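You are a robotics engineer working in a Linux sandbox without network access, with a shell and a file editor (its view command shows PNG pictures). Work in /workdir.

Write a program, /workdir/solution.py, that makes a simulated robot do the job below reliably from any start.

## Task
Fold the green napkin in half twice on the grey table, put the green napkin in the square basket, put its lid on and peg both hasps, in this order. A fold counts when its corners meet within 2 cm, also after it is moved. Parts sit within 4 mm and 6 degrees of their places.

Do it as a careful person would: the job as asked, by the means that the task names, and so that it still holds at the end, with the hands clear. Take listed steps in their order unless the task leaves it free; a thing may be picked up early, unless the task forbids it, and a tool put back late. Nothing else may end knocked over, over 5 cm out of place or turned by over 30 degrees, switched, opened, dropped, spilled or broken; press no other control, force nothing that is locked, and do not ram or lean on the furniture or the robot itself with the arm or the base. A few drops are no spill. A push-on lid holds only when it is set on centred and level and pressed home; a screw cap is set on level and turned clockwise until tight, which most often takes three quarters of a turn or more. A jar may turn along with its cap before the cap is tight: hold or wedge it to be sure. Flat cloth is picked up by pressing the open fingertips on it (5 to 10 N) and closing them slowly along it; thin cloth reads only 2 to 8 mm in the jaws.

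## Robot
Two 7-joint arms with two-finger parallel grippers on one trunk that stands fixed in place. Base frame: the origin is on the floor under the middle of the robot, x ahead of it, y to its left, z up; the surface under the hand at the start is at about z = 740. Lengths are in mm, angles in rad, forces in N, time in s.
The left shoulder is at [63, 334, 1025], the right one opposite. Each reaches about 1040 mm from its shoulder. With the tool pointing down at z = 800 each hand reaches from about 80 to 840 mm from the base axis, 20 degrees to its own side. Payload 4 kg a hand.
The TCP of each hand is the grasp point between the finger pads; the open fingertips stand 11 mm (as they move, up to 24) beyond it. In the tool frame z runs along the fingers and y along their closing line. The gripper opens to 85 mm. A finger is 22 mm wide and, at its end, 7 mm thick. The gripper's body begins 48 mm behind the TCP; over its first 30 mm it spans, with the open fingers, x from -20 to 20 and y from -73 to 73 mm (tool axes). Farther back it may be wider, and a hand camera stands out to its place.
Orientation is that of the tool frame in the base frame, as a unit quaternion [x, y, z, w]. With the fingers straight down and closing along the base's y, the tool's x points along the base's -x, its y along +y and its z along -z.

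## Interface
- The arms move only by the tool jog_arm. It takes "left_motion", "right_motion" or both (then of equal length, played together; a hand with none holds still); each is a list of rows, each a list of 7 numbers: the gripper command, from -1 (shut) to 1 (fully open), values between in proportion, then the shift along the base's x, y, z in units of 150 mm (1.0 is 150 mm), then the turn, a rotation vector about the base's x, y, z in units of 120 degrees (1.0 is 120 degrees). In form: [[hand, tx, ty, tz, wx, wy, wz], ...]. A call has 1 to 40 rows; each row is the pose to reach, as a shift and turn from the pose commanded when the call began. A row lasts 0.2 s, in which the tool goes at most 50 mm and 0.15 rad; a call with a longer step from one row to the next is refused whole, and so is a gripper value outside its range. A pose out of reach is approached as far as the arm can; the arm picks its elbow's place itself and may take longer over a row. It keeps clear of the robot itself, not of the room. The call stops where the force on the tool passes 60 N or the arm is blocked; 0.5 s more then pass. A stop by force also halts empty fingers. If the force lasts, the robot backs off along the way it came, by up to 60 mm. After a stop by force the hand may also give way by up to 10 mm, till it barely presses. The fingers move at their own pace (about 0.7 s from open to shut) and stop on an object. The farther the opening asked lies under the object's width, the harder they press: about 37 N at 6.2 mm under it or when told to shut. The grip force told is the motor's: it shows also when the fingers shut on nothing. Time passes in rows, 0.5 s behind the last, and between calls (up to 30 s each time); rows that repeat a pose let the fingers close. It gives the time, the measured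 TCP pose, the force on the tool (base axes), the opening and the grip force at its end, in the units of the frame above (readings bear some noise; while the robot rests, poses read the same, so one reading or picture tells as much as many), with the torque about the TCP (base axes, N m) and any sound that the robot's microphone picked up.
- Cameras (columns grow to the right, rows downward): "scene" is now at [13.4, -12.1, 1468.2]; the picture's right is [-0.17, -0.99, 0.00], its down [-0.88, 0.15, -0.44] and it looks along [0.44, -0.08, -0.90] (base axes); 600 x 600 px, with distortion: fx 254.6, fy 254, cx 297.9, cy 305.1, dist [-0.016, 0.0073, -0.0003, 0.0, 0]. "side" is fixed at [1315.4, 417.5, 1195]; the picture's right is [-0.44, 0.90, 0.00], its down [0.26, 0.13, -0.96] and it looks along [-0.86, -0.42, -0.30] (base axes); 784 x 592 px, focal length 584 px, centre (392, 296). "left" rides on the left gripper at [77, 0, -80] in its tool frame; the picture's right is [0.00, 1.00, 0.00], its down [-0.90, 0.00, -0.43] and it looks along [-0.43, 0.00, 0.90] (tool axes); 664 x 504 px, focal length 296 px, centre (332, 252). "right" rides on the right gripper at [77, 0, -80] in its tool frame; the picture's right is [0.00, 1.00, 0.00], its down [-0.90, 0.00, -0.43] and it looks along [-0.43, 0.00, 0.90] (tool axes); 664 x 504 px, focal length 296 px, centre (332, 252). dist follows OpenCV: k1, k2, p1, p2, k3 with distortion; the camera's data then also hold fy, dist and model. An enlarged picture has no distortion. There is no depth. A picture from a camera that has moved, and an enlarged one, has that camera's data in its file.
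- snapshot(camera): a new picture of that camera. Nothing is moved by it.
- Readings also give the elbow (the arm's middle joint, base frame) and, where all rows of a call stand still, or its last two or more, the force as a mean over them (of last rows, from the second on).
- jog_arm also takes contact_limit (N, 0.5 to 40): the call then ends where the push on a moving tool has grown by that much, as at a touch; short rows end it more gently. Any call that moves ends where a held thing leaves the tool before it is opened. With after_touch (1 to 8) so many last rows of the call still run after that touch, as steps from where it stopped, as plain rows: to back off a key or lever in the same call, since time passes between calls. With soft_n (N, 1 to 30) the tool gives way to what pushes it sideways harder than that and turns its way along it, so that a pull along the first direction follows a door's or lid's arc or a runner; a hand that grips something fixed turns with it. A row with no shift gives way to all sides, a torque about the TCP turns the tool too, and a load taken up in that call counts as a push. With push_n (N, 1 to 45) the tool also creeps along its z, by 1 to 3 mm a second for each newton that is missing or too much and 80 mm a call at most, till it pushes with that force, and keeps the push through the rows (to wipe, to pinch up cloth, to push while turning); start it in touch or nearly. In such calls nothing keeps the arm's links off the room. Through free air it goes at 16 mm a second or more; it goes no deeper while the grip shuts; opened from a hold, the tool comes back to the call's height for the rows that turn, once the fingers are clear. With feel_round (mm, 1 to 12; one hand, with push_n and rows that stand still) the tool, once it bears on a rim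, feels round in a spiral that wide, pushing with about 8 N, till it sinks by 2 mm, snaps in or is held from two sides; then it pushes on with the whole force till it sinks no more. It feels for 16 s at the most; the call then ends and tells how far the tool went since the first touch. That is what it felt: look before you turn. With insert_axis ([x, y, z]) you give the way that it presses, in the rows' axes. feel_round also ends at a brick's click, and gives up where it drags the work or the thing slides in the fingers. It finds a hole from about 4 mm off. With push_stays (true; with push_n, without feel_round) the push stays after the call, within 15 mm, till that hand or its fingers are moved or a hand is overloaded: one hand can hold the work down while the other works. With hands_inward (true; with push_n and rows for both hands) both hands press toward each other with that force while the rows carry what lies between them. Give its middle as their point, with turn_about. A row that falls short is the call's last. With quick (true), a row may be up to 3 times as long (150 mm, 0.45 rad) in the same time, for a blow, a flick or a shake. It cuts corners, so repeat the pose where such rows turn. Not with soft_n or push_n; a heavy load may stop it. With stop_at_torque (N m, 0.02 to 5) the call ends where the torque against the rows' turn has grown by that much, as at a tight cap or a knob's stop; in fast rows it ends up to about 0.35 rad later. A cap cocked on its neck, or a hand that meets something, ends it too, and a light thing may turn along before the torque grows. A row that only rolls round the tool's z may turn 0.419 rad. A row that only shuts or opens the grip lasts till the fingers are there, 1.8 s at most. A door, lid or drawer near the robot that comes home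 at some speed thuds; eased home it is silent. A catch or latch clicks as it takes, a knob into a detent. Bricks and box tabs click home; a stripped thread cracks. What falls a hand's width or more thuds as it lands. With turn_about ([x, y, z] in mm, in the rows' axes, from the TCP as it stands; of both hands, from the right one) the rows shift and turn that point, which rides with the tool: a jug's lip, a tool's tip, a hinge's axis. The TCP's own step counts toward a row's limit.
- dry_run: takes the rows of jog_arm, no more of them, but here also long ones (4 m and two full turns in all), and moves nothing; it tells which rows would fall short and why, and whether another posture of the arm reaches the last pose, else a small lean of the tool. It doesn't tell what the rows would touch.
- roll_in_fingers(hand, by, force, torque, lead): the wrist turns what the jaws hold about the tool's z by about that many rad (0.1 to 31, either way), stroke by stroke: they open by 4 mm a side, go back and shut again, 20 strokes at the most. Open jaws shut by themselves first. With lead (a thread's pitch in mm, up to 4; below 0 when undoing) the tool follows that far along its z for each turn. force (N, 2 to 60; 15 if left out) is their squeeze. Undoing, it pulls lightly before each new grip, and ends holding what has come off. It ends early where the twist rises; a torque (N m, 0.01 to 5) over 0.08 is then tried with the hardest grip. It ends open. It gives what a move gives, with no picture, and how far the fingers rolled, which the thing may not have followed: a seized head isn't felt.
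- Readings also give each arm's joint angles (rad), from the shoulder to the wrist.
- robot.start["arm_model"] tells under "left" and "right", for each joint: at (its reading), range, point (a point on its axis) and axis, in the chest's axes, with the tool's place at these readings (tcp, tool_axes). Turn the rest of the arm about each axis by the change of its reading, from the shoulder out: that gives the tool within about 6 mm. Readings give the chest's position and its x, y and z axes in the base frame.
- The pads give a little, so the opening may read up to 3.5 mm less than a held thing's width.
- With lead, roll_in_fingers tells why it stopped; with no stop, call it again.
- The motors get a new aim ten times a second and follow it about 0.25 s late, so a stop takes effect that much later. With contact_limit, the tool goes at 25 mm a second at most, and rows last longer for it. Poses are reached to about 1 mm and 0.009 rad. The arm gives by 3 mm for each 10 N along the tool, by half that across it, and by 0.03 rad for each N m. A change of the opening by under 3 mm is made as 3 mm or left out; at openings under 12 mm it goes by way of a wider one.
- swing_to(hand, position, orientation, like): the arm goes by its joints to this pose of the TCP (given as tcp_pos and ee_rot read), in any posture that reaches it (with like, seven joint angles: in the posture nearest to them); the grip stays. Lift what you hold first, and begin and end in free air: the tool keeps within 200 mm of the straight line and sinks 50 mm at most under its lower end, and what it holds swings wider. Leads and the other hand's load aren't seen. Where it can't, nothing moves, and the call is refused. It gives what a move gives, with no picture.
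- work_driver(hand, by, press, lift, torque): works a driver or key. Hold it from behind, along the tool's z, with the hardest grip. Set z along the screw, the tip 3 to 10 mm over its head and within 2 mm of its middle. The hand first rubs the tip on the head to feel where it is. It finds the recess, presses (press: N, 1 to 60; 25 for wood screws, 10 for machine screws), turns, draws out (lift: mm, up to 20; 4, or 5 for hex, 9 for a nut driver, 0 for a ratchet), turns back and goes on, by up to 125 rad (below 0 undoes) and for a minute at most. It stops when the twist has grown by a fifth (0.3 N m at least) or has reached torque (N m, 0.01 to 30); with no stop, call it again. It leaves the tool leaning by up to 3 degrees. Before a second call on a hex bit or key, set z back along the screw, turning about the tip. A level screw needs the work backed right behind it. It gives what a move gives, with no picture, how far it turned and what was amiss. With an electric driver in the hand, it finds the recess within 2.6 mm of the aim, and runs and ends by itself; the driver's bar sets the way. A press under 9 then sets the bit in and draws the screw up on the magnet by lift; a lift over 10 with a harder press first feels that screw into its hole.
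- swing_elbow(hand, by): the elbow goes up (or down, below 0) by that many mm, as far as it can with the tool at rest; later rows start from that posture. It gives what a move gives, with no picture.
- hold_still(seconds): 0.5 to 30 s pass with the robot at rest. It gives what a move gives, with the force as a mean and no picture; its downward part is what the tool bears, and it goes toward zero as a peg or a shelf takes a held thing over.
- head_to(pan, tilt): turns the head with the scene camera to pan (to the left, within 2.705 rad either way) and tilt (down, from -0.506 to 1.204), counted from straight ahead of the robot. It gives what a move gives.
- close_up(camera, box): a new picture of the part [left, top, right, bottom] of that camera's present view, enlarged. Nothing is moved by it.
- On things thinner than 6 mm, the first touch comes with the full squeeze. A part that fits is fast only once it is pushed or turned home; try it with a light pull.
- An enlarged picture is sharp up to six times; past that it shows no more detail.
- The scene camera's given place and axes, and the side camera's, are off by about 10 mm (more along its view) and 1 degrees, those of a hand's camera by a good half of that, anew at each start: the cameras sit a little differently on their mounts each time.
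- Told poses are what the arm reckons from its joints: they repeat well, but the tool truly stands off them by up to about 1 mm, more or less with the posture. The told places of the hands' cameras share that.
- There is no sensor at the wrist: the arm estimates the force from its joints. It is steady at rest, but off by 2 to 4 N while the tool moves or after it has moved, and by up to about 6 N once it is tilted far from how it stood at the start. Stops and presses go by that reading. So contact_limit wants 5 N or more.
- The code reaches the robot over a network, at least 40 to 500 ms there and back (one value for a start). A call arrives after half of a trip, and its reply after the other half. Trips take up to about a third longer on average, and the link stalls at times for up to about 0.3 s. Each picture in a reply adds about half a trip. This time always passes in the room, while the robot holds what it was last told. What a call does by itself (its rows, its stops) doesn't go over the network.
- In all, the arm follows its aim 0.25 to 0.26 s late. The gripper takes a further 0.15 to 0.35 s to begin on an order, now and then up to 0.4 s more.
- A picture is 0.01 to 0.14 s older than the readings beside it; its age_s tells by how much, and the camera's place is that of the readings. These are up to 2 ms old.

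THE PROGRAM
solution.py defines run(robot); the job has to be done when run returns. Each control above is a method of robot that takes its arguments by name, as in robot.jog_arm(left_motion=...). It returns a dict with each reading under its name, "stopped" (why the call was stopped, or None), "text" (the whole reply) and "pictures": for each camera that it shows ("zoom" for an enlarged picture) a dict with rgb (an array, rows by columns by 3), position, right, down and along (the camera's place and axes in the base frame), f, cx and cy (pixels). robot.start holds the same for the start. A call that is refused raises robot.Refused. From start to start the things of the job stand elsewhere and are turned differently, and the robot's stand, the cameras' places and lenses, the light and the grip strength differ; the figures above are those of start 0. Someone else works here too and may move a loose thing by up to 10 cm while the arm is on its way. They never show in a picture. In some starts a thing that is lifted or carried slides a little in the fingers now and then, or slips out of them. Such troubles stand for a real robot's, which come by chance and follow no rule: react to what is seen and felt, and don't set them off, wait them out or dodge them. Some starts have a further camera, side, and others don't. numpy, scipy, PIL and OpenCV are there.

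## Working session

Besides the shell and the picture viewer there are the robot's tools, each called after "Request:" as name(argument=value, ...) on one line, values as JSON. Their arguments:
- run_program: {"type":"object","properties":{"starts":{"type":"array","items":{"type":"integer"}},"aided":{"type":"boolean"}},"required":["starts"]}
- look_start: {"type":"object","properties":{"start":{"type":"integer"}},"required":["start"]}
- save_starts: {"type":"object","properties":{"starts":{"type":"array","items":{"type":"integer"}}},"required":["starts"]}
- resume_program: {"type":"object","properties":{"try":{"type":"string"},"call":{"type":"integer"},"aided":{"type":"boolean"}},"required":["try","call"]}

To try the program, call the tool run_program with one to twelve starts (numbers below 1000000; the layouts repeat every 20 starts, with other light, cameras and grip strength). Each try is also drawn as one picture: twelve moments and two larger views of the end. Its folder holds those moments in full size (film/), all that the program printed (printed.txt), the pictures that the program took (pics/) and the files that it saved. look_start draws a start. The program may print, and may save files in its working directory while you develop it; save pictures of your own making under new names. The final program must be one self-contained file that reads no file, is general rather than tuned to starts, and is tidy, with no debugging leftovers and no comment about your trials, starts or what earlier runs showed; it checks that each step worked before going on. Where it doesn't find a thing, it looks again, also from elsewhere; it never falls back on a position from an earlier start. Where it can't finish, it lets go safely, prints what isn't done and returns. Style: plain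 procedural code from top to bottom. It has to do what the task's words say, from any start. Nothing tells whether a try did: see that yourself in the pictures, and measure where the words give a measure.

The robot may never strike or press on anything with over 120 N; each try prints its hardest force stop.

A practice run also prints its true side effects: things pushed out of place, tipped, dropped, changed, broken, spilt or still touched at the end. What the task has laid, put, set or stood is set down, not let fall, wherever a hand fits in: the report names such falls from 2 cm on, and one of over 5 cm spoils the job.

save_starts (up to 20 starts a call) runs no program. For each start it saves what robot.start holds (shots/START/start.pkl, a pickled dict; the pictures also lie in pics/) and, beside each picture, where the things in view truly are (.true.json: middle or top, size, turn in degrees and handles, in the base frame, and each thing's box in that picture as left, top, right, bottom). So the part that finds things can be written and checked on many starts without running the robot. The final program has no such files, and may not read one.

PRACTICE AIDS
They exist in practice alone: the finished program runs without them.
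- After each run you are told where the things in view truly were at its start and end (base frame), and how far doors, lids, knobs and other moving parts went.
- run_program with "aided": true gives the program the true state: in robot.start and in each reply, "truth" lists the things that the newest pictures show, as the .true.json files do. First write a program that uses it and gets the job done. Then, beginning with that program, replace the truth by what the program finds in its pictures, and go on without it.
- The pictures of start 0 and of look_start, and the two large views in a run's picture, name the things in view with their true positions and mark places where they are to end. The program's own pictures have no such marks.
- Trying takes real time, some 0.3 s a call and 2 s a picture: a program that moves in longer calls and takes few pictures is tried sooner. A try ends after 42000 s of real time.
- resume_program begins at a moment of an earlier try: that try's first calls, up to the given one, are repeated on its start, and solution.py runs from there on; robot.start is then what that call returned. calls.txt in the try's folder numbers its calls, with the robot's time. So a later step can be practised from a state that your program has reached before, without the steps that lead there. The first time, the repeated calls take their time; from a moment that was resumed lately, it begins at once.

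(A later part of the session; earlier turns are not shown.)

```bash
cd /workdir; cat src/dbg.py; echo ------; cat src/chain3.py; echo ------; cat src/exp19.py; echo ------; cat src/exp20.py; echo -----; cat src/exp21.py; echo ------; cat tools/mk.sh; cat src/cals.py | cut -c1-300
```

```text
LAYOUTS = {0: [413, -354, 1079, 376, 18, 1059], 1: [478, -259, 996, 441, 132, 1071], 2: [470, -561, 1019, 376, 0, 1042], 3: [498, -382, 1021, 535, 97, 1003], 4: [519, -430, 1044, 454, 75, 1024], 5: [508, -530, 1034, 376, 10, 992], 6: [480, -518, 1078, 374, 41, 1059], 7: [492, -569, 1017, 376, -10, 1035], 8: [461, -473, 1084, 375, 21, 1009], 9: [420, -345, 1087, 541, 48, 1092], 10: [500, -373, 1010, 455, 67, 1073], 11: [472, -270, 1027, 520, 159, 1024], 12: [496, -223, 1001, 525, 142, 1033], 13: [472, -344, 1054, 375, 28, 1035], 14: [469, -370, 1079, 376, 27, 1017], 15: [434, -327, 1078, 376, 18, 1005], 16: [490, -236, 993, 502, 209, 1035], 17: [462, -286, 1014, 436, 146, 1094], 18: [486, -243, 1025, 436, 145, 1094], 19: [407, -477, 1099, 543, -27, 1060]}
LOG = open('log.txt', 'w')
def log(*a):
    print(*a, file=LOG, flush=True)
def layout_of(robot):
    v = np.array(list(robot.start['right_tcp_pos']) + list(robot.start['left_tcp_pos']))
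    return min(LAYOUTS, key=lambda k: np.abs(v - LAYOUTS[k]).sum())
def P(*a): return np.array(a, float)
def tr(reply=None, name="green napkin"):
    for t in (reply or now).get('truth', []):
        if t['name'] == name: return t
def rep(tag, hands=HANDS):
    log(tag, 't=%.1f' % now['t'], 'wall=%.0f' % (time.time() - T0), ' | '.join('%s %s F%s w%.1f g%.0f q3 %.1f q7 %.1f' % (h[0], now[h+'_tcp_pos'], np.round(now[h+'_contact_force']).astype(int).tolist(), now[h+'_gripper_width'], now[h+'_grasp_force'], now[h+'_joint angles'][2], now[h+'_joint angles'][6]) for h in hands))
def trs(name): return [t for t in now.get('truth', []) if t['name'] == name]
T0 = time.time()
NPIC = [0]
def snap(robot, cam, box=None, tag=''):
    import pickle
    r = note(robot.close_up(camera=cam, box=box) if box else robot.snapshot(camera=cam))
    t = tr(r)
    pic = r['pictures']['zoom' if box else cam]
    NPIC[0] += 1
    name = 'p%02d_%s_%s' % (NPIC[0], cam, tag)
    cv2.imwrite(name + '.jpg', pic['rgb'][..., ::-1], [1, 96])
    pickle.dump(({k: v for k, v in pic.items() if k != 'rgb'}, dict(now)), open(name + '.pkl', 'wb'))
    log('   ', name, *([np.array(t['own_corners'], int).tolist(), t['lies_open'], t['top_z']] if t else []))
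    return pic
------
V = {}
DICE = np.random.default_rng(1)
def C():
    return np.array(tr()['own_corners'])
def see(robot, tag, cam='right', hands=HANDS):
    snap(robot, cam, tag=tag)
    log('##', tag, 't=%.0f' % now['t'], ' '.join('%.1f/%.0f' % (gap(h), now[h + '_grasp_force']) for h in hands), C().round().astype(int).tolist() if tr() else None, tr() and tr()['top_z'])
def pose_of(name):
    t = tr(name=name); return P(*t['centre'][:2]), np.radians(t['yaw'] + 90)
def to_flat(robot, limit, fix_ears):
    k = V['k']
    for h in HANDS: camera_error[h] = np.array(CALS[k][h])
    lid = pose_of('plaited lid'); basket = pose_of('plaited basket'); nap = P(*tr()['centre'][:2]); pegs = [t['centre'] for t in trs('basket peg')]
    near = tr(name='grey table')['top'][0] - 345
    for h in HANDS:
        stand(robot, h, P(480, SIDE[h] * 260, 1090), tool(0, (-0.2, 0)))
    lane = max([p[:, 1].max() for p in outlines([basket])] + [p[1] + 30 for p in pegs]) + 215
    for attempt in range(3):
        snap(robot, 'left'); lid = pose_of('plaited lid')
        park = P(max(lid[0][0], 420), lane + 180 + 35 + 118)
        turn = nearest(-lid[1], 0, np.pi)
        if np.linalg.norm(lid[0] - park) < 10 and abs(turn) < 0.1: break
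        move(robot, left=[(at(lid[0], 860), tool(-turn / 2 + 0.3), 60)]); snap(robot, 'left', tag='knob'); lid = pose_of('plaited lid')
        move(robot, left=[(at(lid[0], 830),), (at(lid[0], 781),), (None, None, 0)])
        move(robot, left=[(at(lid[0], 795),), (at(park, 795),), (None, tool(turn / 2 + 0.3))]); move(robot, left=[(at(park, 778),)], contact_limit=6)
        move(robot, left=[(None, None, 60), (at(where('left'), 900),)])
    snap(robot, 'right'); basket = pose_of('plaited basket')
    things = [(lid, 752), (basket, 800)]
    V.update(lane=lane, near=near, things=things, basket=basket)
    y, ahead, fixes, areas = nap[1], 0, 0, []
    for it in range(14):
        rim = survey(robot, y, things)
        misfit(rim, NAPKIN, NAPKIN)
        c = corners_of(rim)
        sizes = np.linalg.norm(c - np.roll(c, 1, 0), axis=1) - NAPKIN
        stray = max(abs(inside(rim, p)) for i in range(4) for p in np.linspace(c[i - 1], c[i], 21)[3:-3])
        if ahead and np.abs(sizes[1::2]).max() < 20 and np.abs(sizes[::2]).max() < 29 and stray < 9:
            ears = [e for e in ears_of(rim) if e[0] > 8.5]
            log('TRUE', np.linalg.norm(C() - np.roll(C(), 1, 0), axis=1).round())
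            if not ears or fixes >= 3 or now['t'] > limit: break
            fixes += 1
            for ear in ears: turn_out(robot, *ear, lane)
            continue
        if now['t'] > limit + 30: return
        areas.append(area(rim) / NAPKIN ** 2)
        hold = None
        if len(areas) >= 3 and max(areas[-3:]) < 0.56 and min(areas[-2:]) > 0.36:
            hold, way = tip_hold(rim, [lid, basket], near, True); areas = []; log('DEEP')
        if not hold: hold, way = edge_hold(rim, P(ahead, 0) if ahead or it > 1 else None, [lid, basket], near)
        if not hold: hold, way = tip_hold(rim, [lid, basket], near)
        if not hold: log('NO HOLD'); continue
        if V['flip'] and not ahead: way = -way
        if spread(robot, hold, way, lane, near): y, fixes, ahead = lane, 0, way
    else: return
    for held, free in ((0, 3), (1, 2)) if ahead > 0 else ((3, 0), (2, 1)):
        c[held] = c[free] + NAPKIN * unit(heading(c[held] - c[free]))
    return c
------
def watch(robot, hand, xy, side):
    move(robot, **{hand: [(at(xy + P(-20, side * 360), 960), tool(0, (0, side * 0.55)), 85)]})
def run(robot):
    note(robot.start); V['k'] = layout_of(robot); v = STARTS.index(V['k'])
    V.update(flip=v % 2, dwell=0 if v % 2 else 3, fix=[(30, 44), (20, 50), (45, 50)], fixes=v // 2, scoop=[(35, 0, 0), (48, 0, 0), (40, 5, 0), (50, 0, 1)][v // 3], top=[825, 845, 830][v % 3], tilt=[0.35, 0.55][v // 2 % 2])
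    log('layout', V)
    c = to_flat(robot, 190, True)
    if c is None: return
    lane, things = V['lane'], V['things']
    hold, end, line, way = middle_hold(c, (19, 19)), P(480, lane), np.pi / 2, P(-1, 0)
    if not pinch(robot, hold, 52): return
    snap(robot, 'left', tag='1shutL')
    lay(robot, hold, end, line, way, 260, 930, '1'); snap(robot, 'left', tag='1laidL')
    centre, out, radius = end + 20 * way, -unit(line), hold['span'] / 2
    set_free(robot, ['left'])
    watch(robot, 'left', centre - 90 * way, 1)
    see(robot, 'FOLD1', 'left')
    roll(robot, 'right', centre, out, -way, radius, V['tilt'], np.linspace(0, np.pi, 25)[1:]); see(robot, 'ROLL%02d' % (V['tilt'] * 10), 'left'); snap(robot, 'right', tag='own')
    set_free(robot, ['right'])
    move(robot, right=[(at(where('right') - (0, 70, 0), 900),)])
    rim = survey(robot, lane + 85, things, 'fold2'); see(robot, 'FOLD2'); misfit(rim, NAPKIN / 2, NAPKIN / 2)
    if area(rim) > 1.7 * 179 ** 2: return
    c = corners_of(rim)
    hold = dict(middle=(c[1] + c[2]) / 2, span=0, line=heading(c[1] - c[2]), inward=('right',), hands=('right',), splay=0)
    move(robot, left=[(P(540, lane + 260, 980), tool(0, (0, 0.8)), 85)])
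    inward = unit(hold['line'] + np.pi / 2)
    if not scoop(robot, hold, inward, *V['scoop']): return
    length = ((c[0] + c[3]) / 2 - (c[1] + c[2]) / 2) @ inward - V['scoop'][0]
    haul(robot, hold, V['basket'], length, V['top'])
    move(robot, right=[(at(V['basket'][0] - (60, 0), 980), tool(0), 85)]); see(robot, 'END')
STARTS = [0, 1, 3, 4, 6, 8, 9, 10, 12, 13, 16, 19]
------
import os
def haul(robot, hold, basket, length, top, mode, wide, follow):
    centre, way = basket[0], unit(nearest(basket[1], -np.pi / 2, np.pi / 2))
    start, gate = hold["middle"], centre - 150 * way
    reach = np.linalg.norm(gate - start)
    knots = np.array([start, start + reach / 3 * unit(hold["line"] - np.pi / 2), gate - reach / 3 * way, gate])
    rows = []
    see(robot, 'Tshut')
    if mode == 'drag':
        for s in np.linspace(0, 1, 7)[1:]:
            middle = np.array([(1 - s) ** 3, 3 * s * (1 - s) ** 2, 3 * s * s * (1 - s), s ** 3]) @ knots
            ahead = np.array([(1 - s) ** 2, 2 * s * (1 - s), s * s]) @ np.diff(knots, axis=0)
            rows.append(pair(hold, 741 + (top - 741) * min(1, s + 0.2), middle=middle, line=heading(ahead) + np.pi / 2))
        hold["line"] = heading(way) + np.pi / 2
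        carry(robot, rows, speed=150); see(robot, 'Tgate')
        carry(robot, [pair(hold, top, middle=centre + (length - 115) * way)], speed=120); see(robot, 'Trim')
    else:
        back = unit(hold["line"] + np.pi / 2)
        carry(robot, [pair(hold, z, middle=start + d * back) for d, z in ((0, 790), (25, 850), (70, 890), (70, 820 + length))], speed=150); see(robot, 'Tgate')
        hold["line"] = heading(way) + np.pi / 2
        carry(robot, [pair(hold, 820 + length, middle=centre - 70 * way), pair(hold, 755 + length, middle=centre - 70 * way)], speed=150); see(robot, 'Trim')
        carry(robot, [pair(hold, z, middle=centre + d * way) for d, z in ((-45, 720 + length), (length - 135, 840))], speed=120)
    carry(robot, [pair(hold, z, middle=centre + d * way) for d, z in ((length - 100, 810), (length - 83, 775), (length - 80, 752))], speed=120); see(robot, 'Tin')
    rows = [(0 * UP, 0)] * 3 + [(at(way * (1 - follow) * w / 2, 0), w) for w in np.r_[np.arange(14, wide, 8), wide, wide, wide]]
    stroke(robot, hold, rows, push_n=6); see(robot, 'Topen')
    stroke(robot, hold, [(z * UP, wide) for z in (25, 50, 80, 120)])
def run(robot):
    note(robot.start); log(os.getcwd(), os.listdir('..')[:5])
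    grip.update(left=50, right=50)
    V.update(TRIAL)
    snap(robot, 'left'); see(robot, 'FOLD2'); y = tr()['centre'][1]
    V['k'] = k = V['start']
    for h in HANDS: camera_error[h] = np.array(CALS[k][h])
    basket = pose_of('plaited basket'); snap(robot, 'left'); lid = pose_of('plaited lid')
    rim = survey(robot, y, [(lid, 752), (basket, 800)], 'fold2'); misfit(rim, NAPKIN / 2, NAPKIN / 2)
    c = corners_of(rim)
    hold = dict(middle=(c[1] + c[2]) / 2, span=0, line=heading(c[1] - c[2]), inward=('right',), hands=('right',), splay=0)
    move(robot, left=[(P(540, y + 175, 1000), tool(0, (0, 0.6)), 85)])
    inward = unit(hold['line'] + np.pi / 2)
    depth, rise, follow = V['scoop']
    if not scoop(robot, hold, inward, depth, rise, follow): return
    length = ((c[0] + c[3]) / 2 - (c[1] + c[2]) / 2) @ inward - depth
    haul(robot, hold, basket, length, V['top'], V['mode'], *V['open'])
    move(robot, right=[(at(basket[0] - (30, 0), 960), tool(0), 85)]); see(robot, 'END')
-----
import os
ORDER = {0:[3,2,1,0],13:[1,2,3,0],16:[0,3,2,1],8:[1,2,3,0],1:[0,3,2,1]}
def nudge(robot, spot, shift, push, z, yaw, tag):
    hand = 'right'; hold = dict(hands=(hand,))
    move(robot, **{hand: [pose(hand, at(spot, zz), yaw) + (0,) for zz in (800, z)]})
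    steps = np.r_[0, 0, 0, np.linspace(0, 1, 5), 1]
    stroke(robot, hold, [(at(s * shift, 0), 0) for s in steps], **({'push_n': push} if push else {})); rep('dragged', (hand,))
    stroke(robot, hold, [(z * UP, 0) for z in (15, 45)]); see(robot, tag)
def run(robot):
    note(robot.start)
    grip.update(left=50, right=50)
    V.update(TRIAL)
    snap(robot, 'left'); see(robot, 'FOLD2'); y = tr()['centre'][1]
    V['k'] = k = V['start']
    for h in HANDS: camera_error[h] = np.array(CALS[k][h])
    basket = pose_of('plaited basket'); snap(robot, 'left'); lid = pose_of('plaited lid')
    rim = survey(robot, y, [(lid, 752), (basket, 800)], 'fold2'); misfit(rim, NAPKIN / 2, NAPKIN / 2)
    c = corners_of(rim)
    hold = dict(middle=(c[1] + c[2]) / 2, span=0, line=heading(c[1] - c[2]), inward=('right',), hands=('right',), splay=0)
    move(robot, left=[(P(540, y + 175, 1000), tool(0, (0, 0.6)), 85)])
    inward = unit(hold['line'] + np.pi / 2)
    depth, rise, follow = V['scoop']
    if not scoop(robot, hold, inward, depth, rise, follow): return
    length = ((c[0] + c[3]) / 2 - (c[1] + c[2]) / 2) @ inward - depth
    haul(robot, hold, basket, length, V['top'])
    see(robot, 'END')
    yaw = nearest(basket[1], 0, np.pi / 2)
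    for n, (push, z, size) in enumerate(V['nudges']):
        a = C()[ORDER[k][3], :2]
        nudge(robot, a - 50 * unit(yaw + np.pi / 4), size * unit(yaw + 0.75 * np.pi), push, z, yaw, 'N%d' % n)
    move(robot, right=[(at(basket[0] - (30, 0), 960), tool(0), 85)]); see(robot, 'END')
------
#!/bin/bash
# mk.sh exp "TRIAL dict"
cd /workdir; cat src/lib3.py src/dbg.py src/cloth5.py src/cals.py src/chain3.py src/$1.py > solution.py; echo "TRIAL = $2" >> solution.py; python -m py_compile solution.py
CALS = {0: {'left': [-4.785, 4.59, -11.7, 0.003, -0.006, -0.009], 'right': [-1.911, 0.941, 6.498, 0.007, -0.007, 0.003]}, 1: {'left': [-2.71, 2.856, 2.133, -0.006, 0.001, 0.003], 'right': [-3.46, 0.278, 3.853, 0.013, 0.004, 0.006]}, 3: {'left': [-2.508, 0.875, 2.577, -0.005, 0.002, 0.019], 'right': 
```

```bash
cd /workdir; cat src/exp4.py; echo ------; cat src/exp12.py; echo -----; cat tools/ld.py tools/mont.py tools/fake.py tools/t_fake.py tools/tr.py tools/sum3.py; ls runs
```

```text
def show(name):
    for t in trs(name): log('      ', name, t['centre'], t['yaw'], t['tilt'], t['foot_top_z'])
def look(robot, hand, xy, z, yaw, tag, lean=(0, 0)):
    move(robot, **{hand: [(at(xy, z), tool(yaw, lean))]})
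    return snap(robot, hand, tag=tag)
def run(robot):
    note(robot.start)
    k = layout_of(robot)
    v = [0, 2, 4, 5, 7, 11, 12, 14, 15, 16, 17, 19].index(k)
    err = [0, 1.5, 3, 4.5][v % 4]; yerr = np.radians([0, 1, 2][v // 4]); ed = unit(v * 1.1)
    log('layout', k, err, yerr)
    lid = tr(name='plaited lid'); nap = P(*tr()['centre'][:2]); bas = tr(name='plaited basket'); tab = tr(name='grey table')['top']
    for h in HANDS:
        stand(robot, h, P(480, SIDE[h] * 260, 1090), tool(0, (-0.2, 0)))
    for h in HANDS: snap(robot, h, tag='first')
    snap(robot, 'scene', tag='first')
    lp = P(*lid['centre'][:2]); bp = P(*bas['centre'][:2])
    T = {'left': lp, 'right': bp}
    for i, (d, z, yaw) in enumerate([((0, 0), 1000, -1.4), ((0, 0), 900, 0), ((0, 0), 1000, 1.4), ((-40, 0), 1090, 0)]):
        move(robot, **{h: [(at(T[h] + d, z), tool(yaw * SIDE[h]))] for h in HANDS})
        for h in HANDS: snap(robot, h, tag='cal%d' % i)
    rep('calibrated')
    # left hand brings the lid to the middle
    lid = tr(name='plaited lid') or lid
    snap(robot, 'scene', tag='s'); lid = tr(name='plaited lid'); bas = tr(name='plaited basket'); lp = P(*lid['centre'][:2]); bp = P(*bas['centre'][:2])
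    turn = nearest(np.radians(bas['yaw'] - lid['yaw']), 0, np.pi)
    look(robot, 'left', lp, 860, -turn / 2, 'knob'); show('plaited lid')
    lp = P(*tr(name='plaited lid')['centre'][:2])
    move(robot, left=[(at(lp, 781), None, 60), (None, None, 0)]); rep('knob', ['left'])
    mid = P(480, tab[1] + 150)
    move(robot, left=[(at(lp, 860),), (at(lp + (0, 20), 860), tool(turn / 2))]); snap(robot, 'left', tag='heldlid'); show('plaited lid')
    nap = P(*tr()['centre'][:2]) if tr() else nap
    mid = P(max(470, 0), min(tab[1] + 380, 235))
    mid = P(380, 235) if tab[1] + 400 > 235 else P(400, tab[1] + 400)
    move(robot, left=[(at(mid, 860),), (at(mid, 800),)])
    move(robot, left=[(at(mid, 776),)], contact_limit=6); rep('lid down', ['left'])
    move(robot, left=[(None, None, 60), (at(mid, 900),), (P(450, 500, 1000), tool(0), 85)])
    look(robot, 'right', mid, 880, 0.6, 'knob'); show('plaited lid')
    lid = tr(name='plaited lid'); lp = P(*lid['centre'][:2])
    turn = nearest(np.radians(bas['yaw'] - lid['yaw']), 0, np.pi)
    y0 = nearest(np.radians(lid['yaw']), 0.2, np.pi / 2)
    move(robot, right=[(at(lp, 830), tool(y0), 60), (at(lp, 781),), (None, None, 0)]); rep('knob', ['right'])
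    move(robot, right=[(at(lp, 865),)]); snap(robot, 'right', tag='heldlid'); show('plaited lid')
    move(robot, right=[(at(bp, 865), tool(y0 + turn + yerr))]); snap(robot, 'right', tag='overbasket'); show('plaited lid')
    snap(robot, 'scene', tag='s'); show('plaited lid'); show('plaited basket')
    bas = tr(name='plaited basket'); bp = P(*bas['centre'][:2])
    move(robot, right=[(at(bp + err * ed, 850),)])
    move(robot, right=[(at(bp + err * ed, 825),)], contact_limit=6); rep('lid touch', ['right'])
    snap(robot, 'right', tag='touch'); show('plaited lid'); show('plaited basket')
    r = play(robot, {'right': [(where('right'), facing('right'), 0)] * 3}, push_n=10, feel_round=5); rep('lid felt', ['right']); log(r['text'][:420])
    snap(robot, 'right', tag='felt'); show('plaited lid'); show('plaited basket')
    move(robot, right=[(None, None, 60), (where('right') + 140 * UP, None, 60)])
    snap(robot, 'right', tag='lidon'); show('plaited lid'); show('plaited basket')
    snap(robot, 'scene', tag='s')
    pegs = [P(*t['centre'][:2]) for t in trs('basket peg')]
    bas = tr(name='plaited basket'); bp = P(*bas['centre'][:2])
    for j, (peg, s) in enumerate(zip(pegs, (1, -1))):
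        hole = bp + s * 135 * unit(np.radians(bas['yaw'] + 90))
        best = None
        for lean in (0, 0.15, 0.3, 0.45):
            picks = [a for a in np.arange(-1.8, 1.9, 0.3) if reaches('right', at(peg, 786), tool(a + bearing('right', peg), lean * unit(a + bearing('right', peg))))]
            puts = [a for a in np.arange(-1.8, 1.9, 0.3) if all(reaches('right', at(hole, z), tool(a + bearing('right', hole), lean * unit(a + bearing('right', hole)))) for z in (830, 880))]
            if picks and puts: break
        a, b = min(picks, key=abs) + bearing('right', peg), min(puts, key=abs) + bearing('right', hole)
        ra, rb = tool(a, lean * unit(a)), tool(b, lean * unit(b))
        log('peg', peg, 'hole', hole, 'lean', lean, a, b)
        move(robot, right=[(at(hole, 900), rb, 50)]); snap(robot, 'right', tag='hole')
        move(robot, right=[(at(peg, 900), ra, 50), (at(peg, 860),)]); snap(robot, 'right', tag='peg'); show('basket peg')
        peg = min((P(*t['centre'][:2]) for t in trs('basket peg')), key=lambda p: np.linalg.norm(p - peg), default=peg)
        aim = at(peg, 772) - 14 * ra.apply(UP)
        move(robot, right=[(aim + 30 * UP,), (aim,), (None, None, 0)]); rep('peg gripped', ['right'])
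        off = where('right') - at(peg, 740)
        off = (rb * ra.inv()).apply(off)
        move(robot, right=[(aim + 100 * UP,), (at(hole, 840) + off, rb)]); snap(robot, 'right', tag='heldpeg'); show('basket peg')
        e = [0, 1.2, 2.4, 3.5][(v + j) % 4] * unit(v + 2 * j)
        move(robot, right=[(at(hole + e, 814) + off,)])
        move(robot, right=[(at(hole + e, 778) + off,)], contact_limit=6); rep('peg touch e=%.1f tip z %.1f' % (np.linalg.norm(e), where('right')[2] - off[2]), ['right'])
        r = play(robot, {'right': [(where('right'), facing('right'), 0)] * 3}, push_n=10, feel_round=4, insert_axis=[0, 0, -1]); rep('peg felt tip z %.1f' % (where('right')[2] - off[2]), ['right']); log(r['text'][:420])
        move(robot, right=[(None, None, 45), (where('right') + 70 * UP, None, 45)])
        snap(robot, 'right', tag='pegin'); show('basket peg'); show('plaited lid'); show('plaited basket')
    look(robot, 'right', bp, 1000, 0, 'end')
    rep('end')
------
V = {}
DICE = np.random.default_rng(1)
def corners_log(tag):
    t = tr()
    if not t: return log('##', tag, 'unseen')
    c = np.array(t['own_corners']); d = np.linalg.norm(c[:, None] - c, axis=2)
    log('##', tag, 't=%.0f' % now['t'], c.astype(int).tolist(), 'open', t['lies_open'], 'top', t['top_z'], 'dist', np.sort(d[np.triu_indices(4, 1)]).round().astype(int).tolist())
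def see(robot, tag):
    rep(tag); snap(robot, 'right' if tag[0] != '1' else 'left', tag=tag); corners_log(tag)
def calibrate(robot, targets):
    pics = {h: [] for h in HANDS}
    for d, z, yaw in [((-70, 0), 1050, 0), ((0, 70), 980, -1.2), ((30, 0), 920, 0), ((0, -70), 980, 1.3)]:
        move(robot, **{h: [(at(targets[h][0] + np.array(d) * (1, SIDE[h]), z), tool(yaw * SIDE[h]))] for h in HANDS})
        for h in HANDS: pics[h].append(snap(robot, h, tag='cal'))
    for h in HANDS:
        camera_error[h], good, total = mount_error(pics[h], *targets[h]); log('CAL', h, camera_error[h].round(3), good, total)
def pose_of(name):
    t = tr(name=name); return P(*t['centre'][:2]), np.radians(t['yaw'] + 90)
def run(robot):
    note(robot.start)
    k = layout_of(robot)
    v = STARTS.index(k)
    V.update(pre1=[0.03, 0.2][v // 4 % 2], **[dict(W=52, slow=False), dict(W=85, slow=False), dict(W=52, slow=True), dict(W=68, slow=True)][v % 4])
    log('layout', k, V)
    lid = pose_of('plaited lid'); basket = pose_of('plaited basket'); nap = P(*tr()['centre'][:2]); pegs = [t['centre'] for t in trs('basket peg')]
    near = tr(name='grey table')['top'][0] - 345
    for h in HANDS:
        stand(robot, h, P(480, SIDE[h] * 260, 1090), tool(0, (-0.2, 0)))
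    calibrate(robot, {'left': (lid[0], 752), 'right': (basket[0], 745)})
    lane = max([p[:, 1].max() for p in outlines([basket])] + [p[1] + 30 for p in pegs]) + 215
    for attempt in range(3):
        snap(robot, 'left'); lid = pose_of('plaited lid')
        park = P(max(lid[0][0], 420), lane + 180 + 35 + 118)
        turn = nearest(-lid[1], 0, np.pi)
        if np.linalg.norm(lid[0] - park) < 10 and abs(turn) < 0.1: break
        move(robot, left=[(at(lid[0], 860), tool(-turn / 2 + 0.3), 60)]); snap(robot, 'left', tag='knob'); lid = pose_of('plaited lid')
        move(robot, left=[(at(lid[0], 830),), (at(lid[0], 781),), (None, None, 0)])
        move(robot, left=[(at(lid[0], 795),), (at(park, 795),), (None, tool(turn / 2 + 0.3))]); move(robot, left=[(at(park, 778),)], contact_limit=6); rep('lid down', ['left'])
        move(robot, left=[(None, None, 60), (at(where('left'), 900),)])
    snap(robot, 'right'); basket = pose_of('plaited basket')
    things = [(lid, 752), (basket, 800)]
    y, ahead, fixes = nap[1], 0, 0
    for it in range(12):
        rim = survey(robot, y, things); corners_log('survey %d' % it)
        misfit(rim, NAPKIN, NAPKIN)
        c = corners_of(rim)
        sizes = np.linalg.norm(c - np.roll(c, 1, 0), axis=1) - NAPKIN
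        stray = max(abs(inside(rim, p)) for i in range(4) for p in np.linspace(c[i - 1], c[i], 21)[3:-3])
        if ahead and np.abs(sizes[1::2]).max() < 20 and np.abs(sizes[::2]).max() < 29 and stray < 9:
            ears = [e for e in ears_of(rim) if e[0] > 8.5]
            if not ears or fixes >= 3: break
            fixes += 1
            for ear in ears: turn_out(robot, *ear, lane)
            continue
        if now['t'] > LIMIT: return
        hold, ahead = edge_hold(rim, P(ahead, 0) if it else None, [lid, basket], near)
        if not hold: hold, ahead = tip_hold(rim, [lid, basket], near)
        if not hold: log('NO HOLD'); continue
        spread(robot, hold, ahead, lane, near)
        y, fixes = lane, 0
    else: return
    for held, free in ((0, 3), (1, 2)) if ahead > 0 else ((3, 0), (2, 1)):
        c[held] = c[free] + NAPKIN * unit(heading(c[held] - c[free]))
    x = max(near + 60, 340) + 160
    if not fold(robot, middle_hold(c, (19, 19), ['right']), P(x, lane + 125), 0, 280, '1', 52, False, V['pre1']): return
    rim = survey(robot, lane + 40, things, 'fold1'); corners_log('FOLD1'); misfit(rim, NAPKIN, NAPKIN / 2)
    if not fold(robot, middle_hold(corners_of(rim), (24, 29)), P(440, np.clip(0, lane - 65, lane + 65)), np.pi / 2, 290, '2', V['W'], V['slow'], 0.2): return
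    rim = survey(robot, np.clip(0, lane - 65, lane + 65), things, 'fold2'); corners_log('FOLD2'); misfit(rim, NAPKIN / 2, NAPKIN / 2)
    if area(rim) > 1.35 * 179 ** 2: return
    if not stow(robot, corners_of(rim), basket): return
    move(robot, left=[(P(480, lane + 100, 1000), tool(1.2))], right=[(at(basket[0], 950), tool(0))])
    snap(robot, 'right', tag='end'); corners_log('END')
STARTS = [0, 1, 3, 4, 6, 8, 9, 10, 12, 13, 16, 19]
LIMIT = 200
-----
import pickle,cv2,numpy as np,glob,sys
sys.path.insert(0,'/workdir/tools')
from mont import mont
def load(f):
    f=glob.glob(f)[0] if '*' in f else f
    f=f.rsplit('.',1)[0]
    pic,now=pickle.load(open(f+'.pkl','rb'))
    pic['rgb']=cv2.imread(f+'.jpg')[...,::-1].copy()
    return pic,now
def tr(now,name='green napkin'):
    for t in now.get('truth',[]):
        if t['name']==name: return t
import sys,cv2,numpy as np
def mont(ims,cols,w=None,labels=None):
    ims=[cv2.imread(i) if isinstance(i,str) else i for i in ims]
    ims=[i if i.ndim==3 else cv2.cvtColor(i,cv2.COLOR_GRAY2BGR) for i in ims]
    if w: ims=[cv2.resize(i,(w,int(i.shape[0]*w/i.shape[1])),interpolation=cv2.INTER_AREA if w<i.shape[1] else cv2.INTER_CUBIC) for i in ims]
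    H=max(i.shape[0] for i in ims);W=max(i.shape[1] for i in ims)
    rows=(len(ims)+cols-1)//cols
    o=np.zeros((rows*H,cols*W,3),np.uint8)
    for k,i in enumerate(ims):
        y,x=k//cols*H,k%cols*W
        o[y:y+i.shape[0],x:x+i.shape[1]]=i
        if labels: 
            cv2.putText(o,str(labels[k]),(x+4,y+16),0,.5,(0,0,0),3);cv2.putText(o,str(labels[k]),(x+4,y+16),0,.5,(255,255,255),1)
    return o
if __name__=='__main__':
    out,cols,w=sys.argv[1],int(sys.argv[2]),int(sys.argv[3])
    fs=sys.argv[4:]
    cv2.imwrite(out,mont(fs,cols,w,[f[-32:] for f in fs]))
"""A kinematic stand-in for the robot: checks rows, reach and plain errors."""
import numpy as np, pickle
from scipy.spatial.transform import Rotation as R
class Refused(Exception): pass
class Fake:
    Refused=Refused
    def __init__(s,k,truth=None):
        s.start=pickle.load(open(f'/workdir/shots/{k}/start.pkl','rb')); s.st={k:v for k,v in s.start.items()}; s.st['stopped']=None
        if truth: s.st['truth']=s.start['truth']=truth
        s.bad=[]
    def out(s): return dict(s.st)
    def jog_arm(s,**kw):
        n=[len(kw[k]) for k in kw if k.endswith('_motion')]; assert len(set(n))==1 and 1<=n[0]<=40,n
        for h,sg in (('left',1),('right',-1)):
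            m=kw.get(h+'_motion')
            if not m: continue
            p0=np.array(s.st[h+'_tcp_pos'],float); r0=R.from_quat(s.st[h+'_ee_rot']); p,r=p0,r0
            for row in m:
                q=p0+150*np.array(row[1:4]); t=R.from_rotvec(np.radians(120)*np.array(row[4:]))*r0
                assert np.linalg.norm(q-p)<=50 and (t*r.inv()).magnitude()<=0.15,(h,np.linalg.norm(q-p),(t*r.inv()).magnitude())
                p,r=q,t; S=np.array([60,335*sg,1025]); d=np.linalg.norm(p-309.5*r.apply([0,0,1])-S)
                x=r.apply([1,0,0]); dy=(np.arctan2(x[1],x[0])-np.arctan2(*(p-S)[1::-1])+np.pi)%(2*np.pi)-np.pi
                if not 250<d<732 or (abs(dy)>2.8 and s.st['t']>3): s.bad.append((h,round(s.st['t'],1),p.round().tolist(),round(d),round(dy,2)))
            s.st[h+'_tcp_pos']=p.round(1).tolist(); s.st[h+'_ee_rot']=r.as_quat().tolist(); s.st[h+'_gripper_width']=max(2.3,(m[-1][0]+1)*42.5)
        s.st['t']+=0.2*n[0]+0.7
        return s.out()
    def swing_to(s,hand,position,orientation,like=None):
        s.st[hand+'_tcp_pos']=position; s.st[hand+'_ee_rot']=orientation; s.st['t']+=3; return s.out()
    def hold_still(s,seconds): s.st['t']+=seconds; return s.out()
    def snapshot(s,camera): return s.out()
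import sys,os,json; sys.path.insert(0,'/workdir/tools'); os.chdir('/tmp')
from fake import *
exec(open('/workdir/solution.py').read())
snap=lambda *a,**k:None
see=lambda *a,**k:None
def rimof(c,y,a,b):
    q=square(c,y,a,b); return np.concatenate([np.linspace(q[i-1],q[i],200) for i in range(4)])
for k in STARTS:
    T=json.load(open(f'/workdir/shots/{k}/pics/000_scene.true.json'))['things']
    r=Fake(k,T); note(r.start)
    basket=pose_of('plaited basket'); near = tr(name='grey table')['top'][0] - 345
    lane = max([p[:, 1].max() for p in outlines([basket])]) + 215
    def home(y): move(r, **{h: [(at(P(480,y) + (0, SIDE[h] * 130), 1050), tool(SIDE[h] * np.pi / 2), 50)] for h in HANDS})
    def to_flat(robot,*a):
        for h in HANDS: stand(r,h,P(480, SIDE[h] * 260, 1090), tool(0, (-0.2, 0)))
        home(lane); V.update(lane=lane,things=[],basket=basket,near=near)
        return corners_of(rimof(P(500,lane),0.05,358,358))
    def survey(robot,y,*a):
        home(y); return rimof(P(545,y),0,179,179)
    run(r)
    print(k,round(lane),V.get('way'),round(r.st['t']),len(r.bad),r.bad[::max(1,len(r.bad)//3)])
import re,sys,json,glob,numpy as np
J=lambda a:str(np.round(a).astype(int).tolist()).replace(' ','').replace('],[',' ').replace('[','').replace(']','')
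for run in sys.argv[1:]:
  for d in sorted(glob.glob(f'/workdir/runs/{int(run):03d}_start*')):
    L=open(d+'/log.txt').read().split('\n'); s=int(d.split('start')[1])
    order={0:[3,2,1,0],13:[1,2,3,0],16:[0,3,2,1],8:[1,2,3,0],1:[0,3,2,1]}.get(s,[0,1,2,3])
    print('==',d[14:],[l for l in L if l.startswith('TRIAL')][-1:] or open(d+'/solution.py').read().split('TRIAL = ')[-1].strip()[:200], re.findall(r'wall=(\d+)',' '.join(L))[-1:])
    for l in L:
        m=re.match(r'## (\w+) t=(\d+) (\S+ \S+) (\[\[.*\]\]) (\S+)',l)
        if m:
            c=np.array(json.loads(m[4]),float)[order]; dd=np.linalg.norm(c[:,None]-c,axis=2)
            print('   %-6s t%s %3.0f D %s CBA [%s] %s top%d'%(m[1],m[2],dd.max(),J(c[0]),J((c-c[0])[1:]),m[3].split()[1],float(m[5])-740))
        elif ('stopped' in l and 'as was asked' not in l and 'left the tool' not in l) or l.startswith('SHORT'): print('   !',l[:100])
import re,sys,json,glob,numpy as np
run=sys.argv[1]; part=sys.argv[2]
J=lambda a:str(np.round(a).astype(int).tolist()).replace(' ','').replace('],[',' ').replace('[','').replace(']','')
for s in sys.argv[3:] or sorted((d.split('start')[1] for d in glob.glob(f'/workdir/runs/{run}_start*')),key=int):
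    L=open(f'/workdir/runs/{run}_start{s}/log.txt').read().split('\n'); out=[]; order=None; folding=False
    for i,l in enumerate(L):
        if l.startswith('layout'): print('==',s,re.sub(r"['{} ]",'',l[7:])[:150] if 'v' in part else '',end=' ')
        if l.startswith('## 1shut'): folding=True
        if 'f' in part and not folding:
            if l.startswith('MISFIT'): out.append(re.search(r'area 0?([\d.]+)',l)[1][:-1])
            if l.startswith('EARS'): out.append('E'+l[5:].replace(' ',''))
            if l.startswith('TRUE'): out.append('T'+re.sub(r'[ .]+',',',l[6:-2].strip()))
            if l.startswith('AIR'): out.append('a'+'/'.join(re.findall(r'\d+',re.findall(r'\[[^\]]*\]',l)[2])))
            if l.startswith('FIX'): out.append('x'+l.split()[-1][:-2])
            if l.startswith(('DEEP','NO HOLD')): out.append(l)
            if l.startswith('PINCH'): out.append('p'+'/'.join(re.findall(r' w([\d.]+)',l)))
        m=re.match(r'## (\w+) t=(\d+) (\S+ \S+) (\[\[.*\]\]) (\S+)',l)
        if m and 't' in part:
            c=np.array(json.loads(m[4]),float); t=m[1]
            d=np.linalg.norm(c[:,None]-c,axis=2)
            if t=='1shut':
                far=np.argsort(-c[:,0])[:2]; nr=np.argsort(-c[:,0])[2:]
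                order=[far[np.argmax(c[far,1])],nr[np.argmax(c[nr,1])],nr[np.argmin(c[nr,1])],far[np.argmin(c[far,1])]]
                order=[order[1],order[0],order[3],order[2]]; out.append('order'+J(order))
            elif t=='FOLD1': out.append('F1 %s %s'%(J((c[order[1]]-c[order[0]])[:2]),J((c[order[2]]-c[order[3]])[:2])))
            elif t[0]!='1': out.append('\n     %-6s %3.0f [%s] %s top%d'%(t,d.max(),J((c[order]-c[order[0]])[1:]),m[3] if t[0]=='T' else '',float(m[5])-740))
        if ('stopped' in l and 'as was asked' not in l and 'left the tool' not in l) or ('SHORT' in l and float(re.search(r'\[\s*(\S+)',l)[1])>12): out.append('!'+l[:70])
    print(' '.join(out))
002_start0
003_start0
003_start3
003_start9
004_start0
004_start1
004_start10
004_start11
004_start2
004_start3
004_start4
004_start5
004_start6
004_start7
004_start8
004_start9
005_start0
005_start1
005_start10
005_start11
005_start13
005_start15
005_start3
005_start4
005_start6
005_start7
005_start8
005_start9
006_start0
006_start11
006_start12
006_start14
006_start15
006_start16
006_start17
006_start19
006_start2
006_start4
006_start5
006_start7
007_start0
007_start1
007_start10
007_start12
007_start13
007_start16
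007_start19
007_start3
007_start4
007_start6
007_start8
007_start9
008_start0
009_start0
010_start0
011_start0
012_start0
013_start0
014_start0
015_start0
016_start0
017_start0
018_start0
019_start0
020_start0
021_start0
022_start0
022_start1
022_start10
022_start12
022_start13
022_start16
022_start19
022_start3
022_start4
022_start6
022_start8
022_start9
024_start13
024_start26
024_start29
024_start33
024_start46
024_start49
024_start6
024_start66
024_start69
024_start86
024_start89
024_start9
025_start0
025_start1
025_start10
025_start12
025_start13
025_start16
025_start19
025_start3
025_start4
025_start6
025_start8
025_start9
026_start3
027_start8
028_start0
028_start1
028_start10
028_start12
028_start13
028_start16
028_start19
028_start3
028_start4
028_start6
028_start8
028_start9
029_start0
029_start1
029_start10
029_start12
029_start13
029_start16
029_start19
029_start3
029_start4
029_start6
029_start8
029_start9
030_start0
030_start1
030_start10
030_start12
030_start13
030_start16
030_start19
030_start3
030_start4
030_start6
030_start8
030_start9
031_start0
031_start10
031_start12
031_start13
031_start19
031_start4
031_start6
031_start9
032_start0
032_start13
032_start26
032_start33
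032_start4
032_start46
032_start53
032_start6
033_start0
033_start1
033_start10
033_start12
033_start13
033_start16
033_start19
033_start3
033_start4
033_start6
033_start8
033_start9
034_start0
035_start0
```

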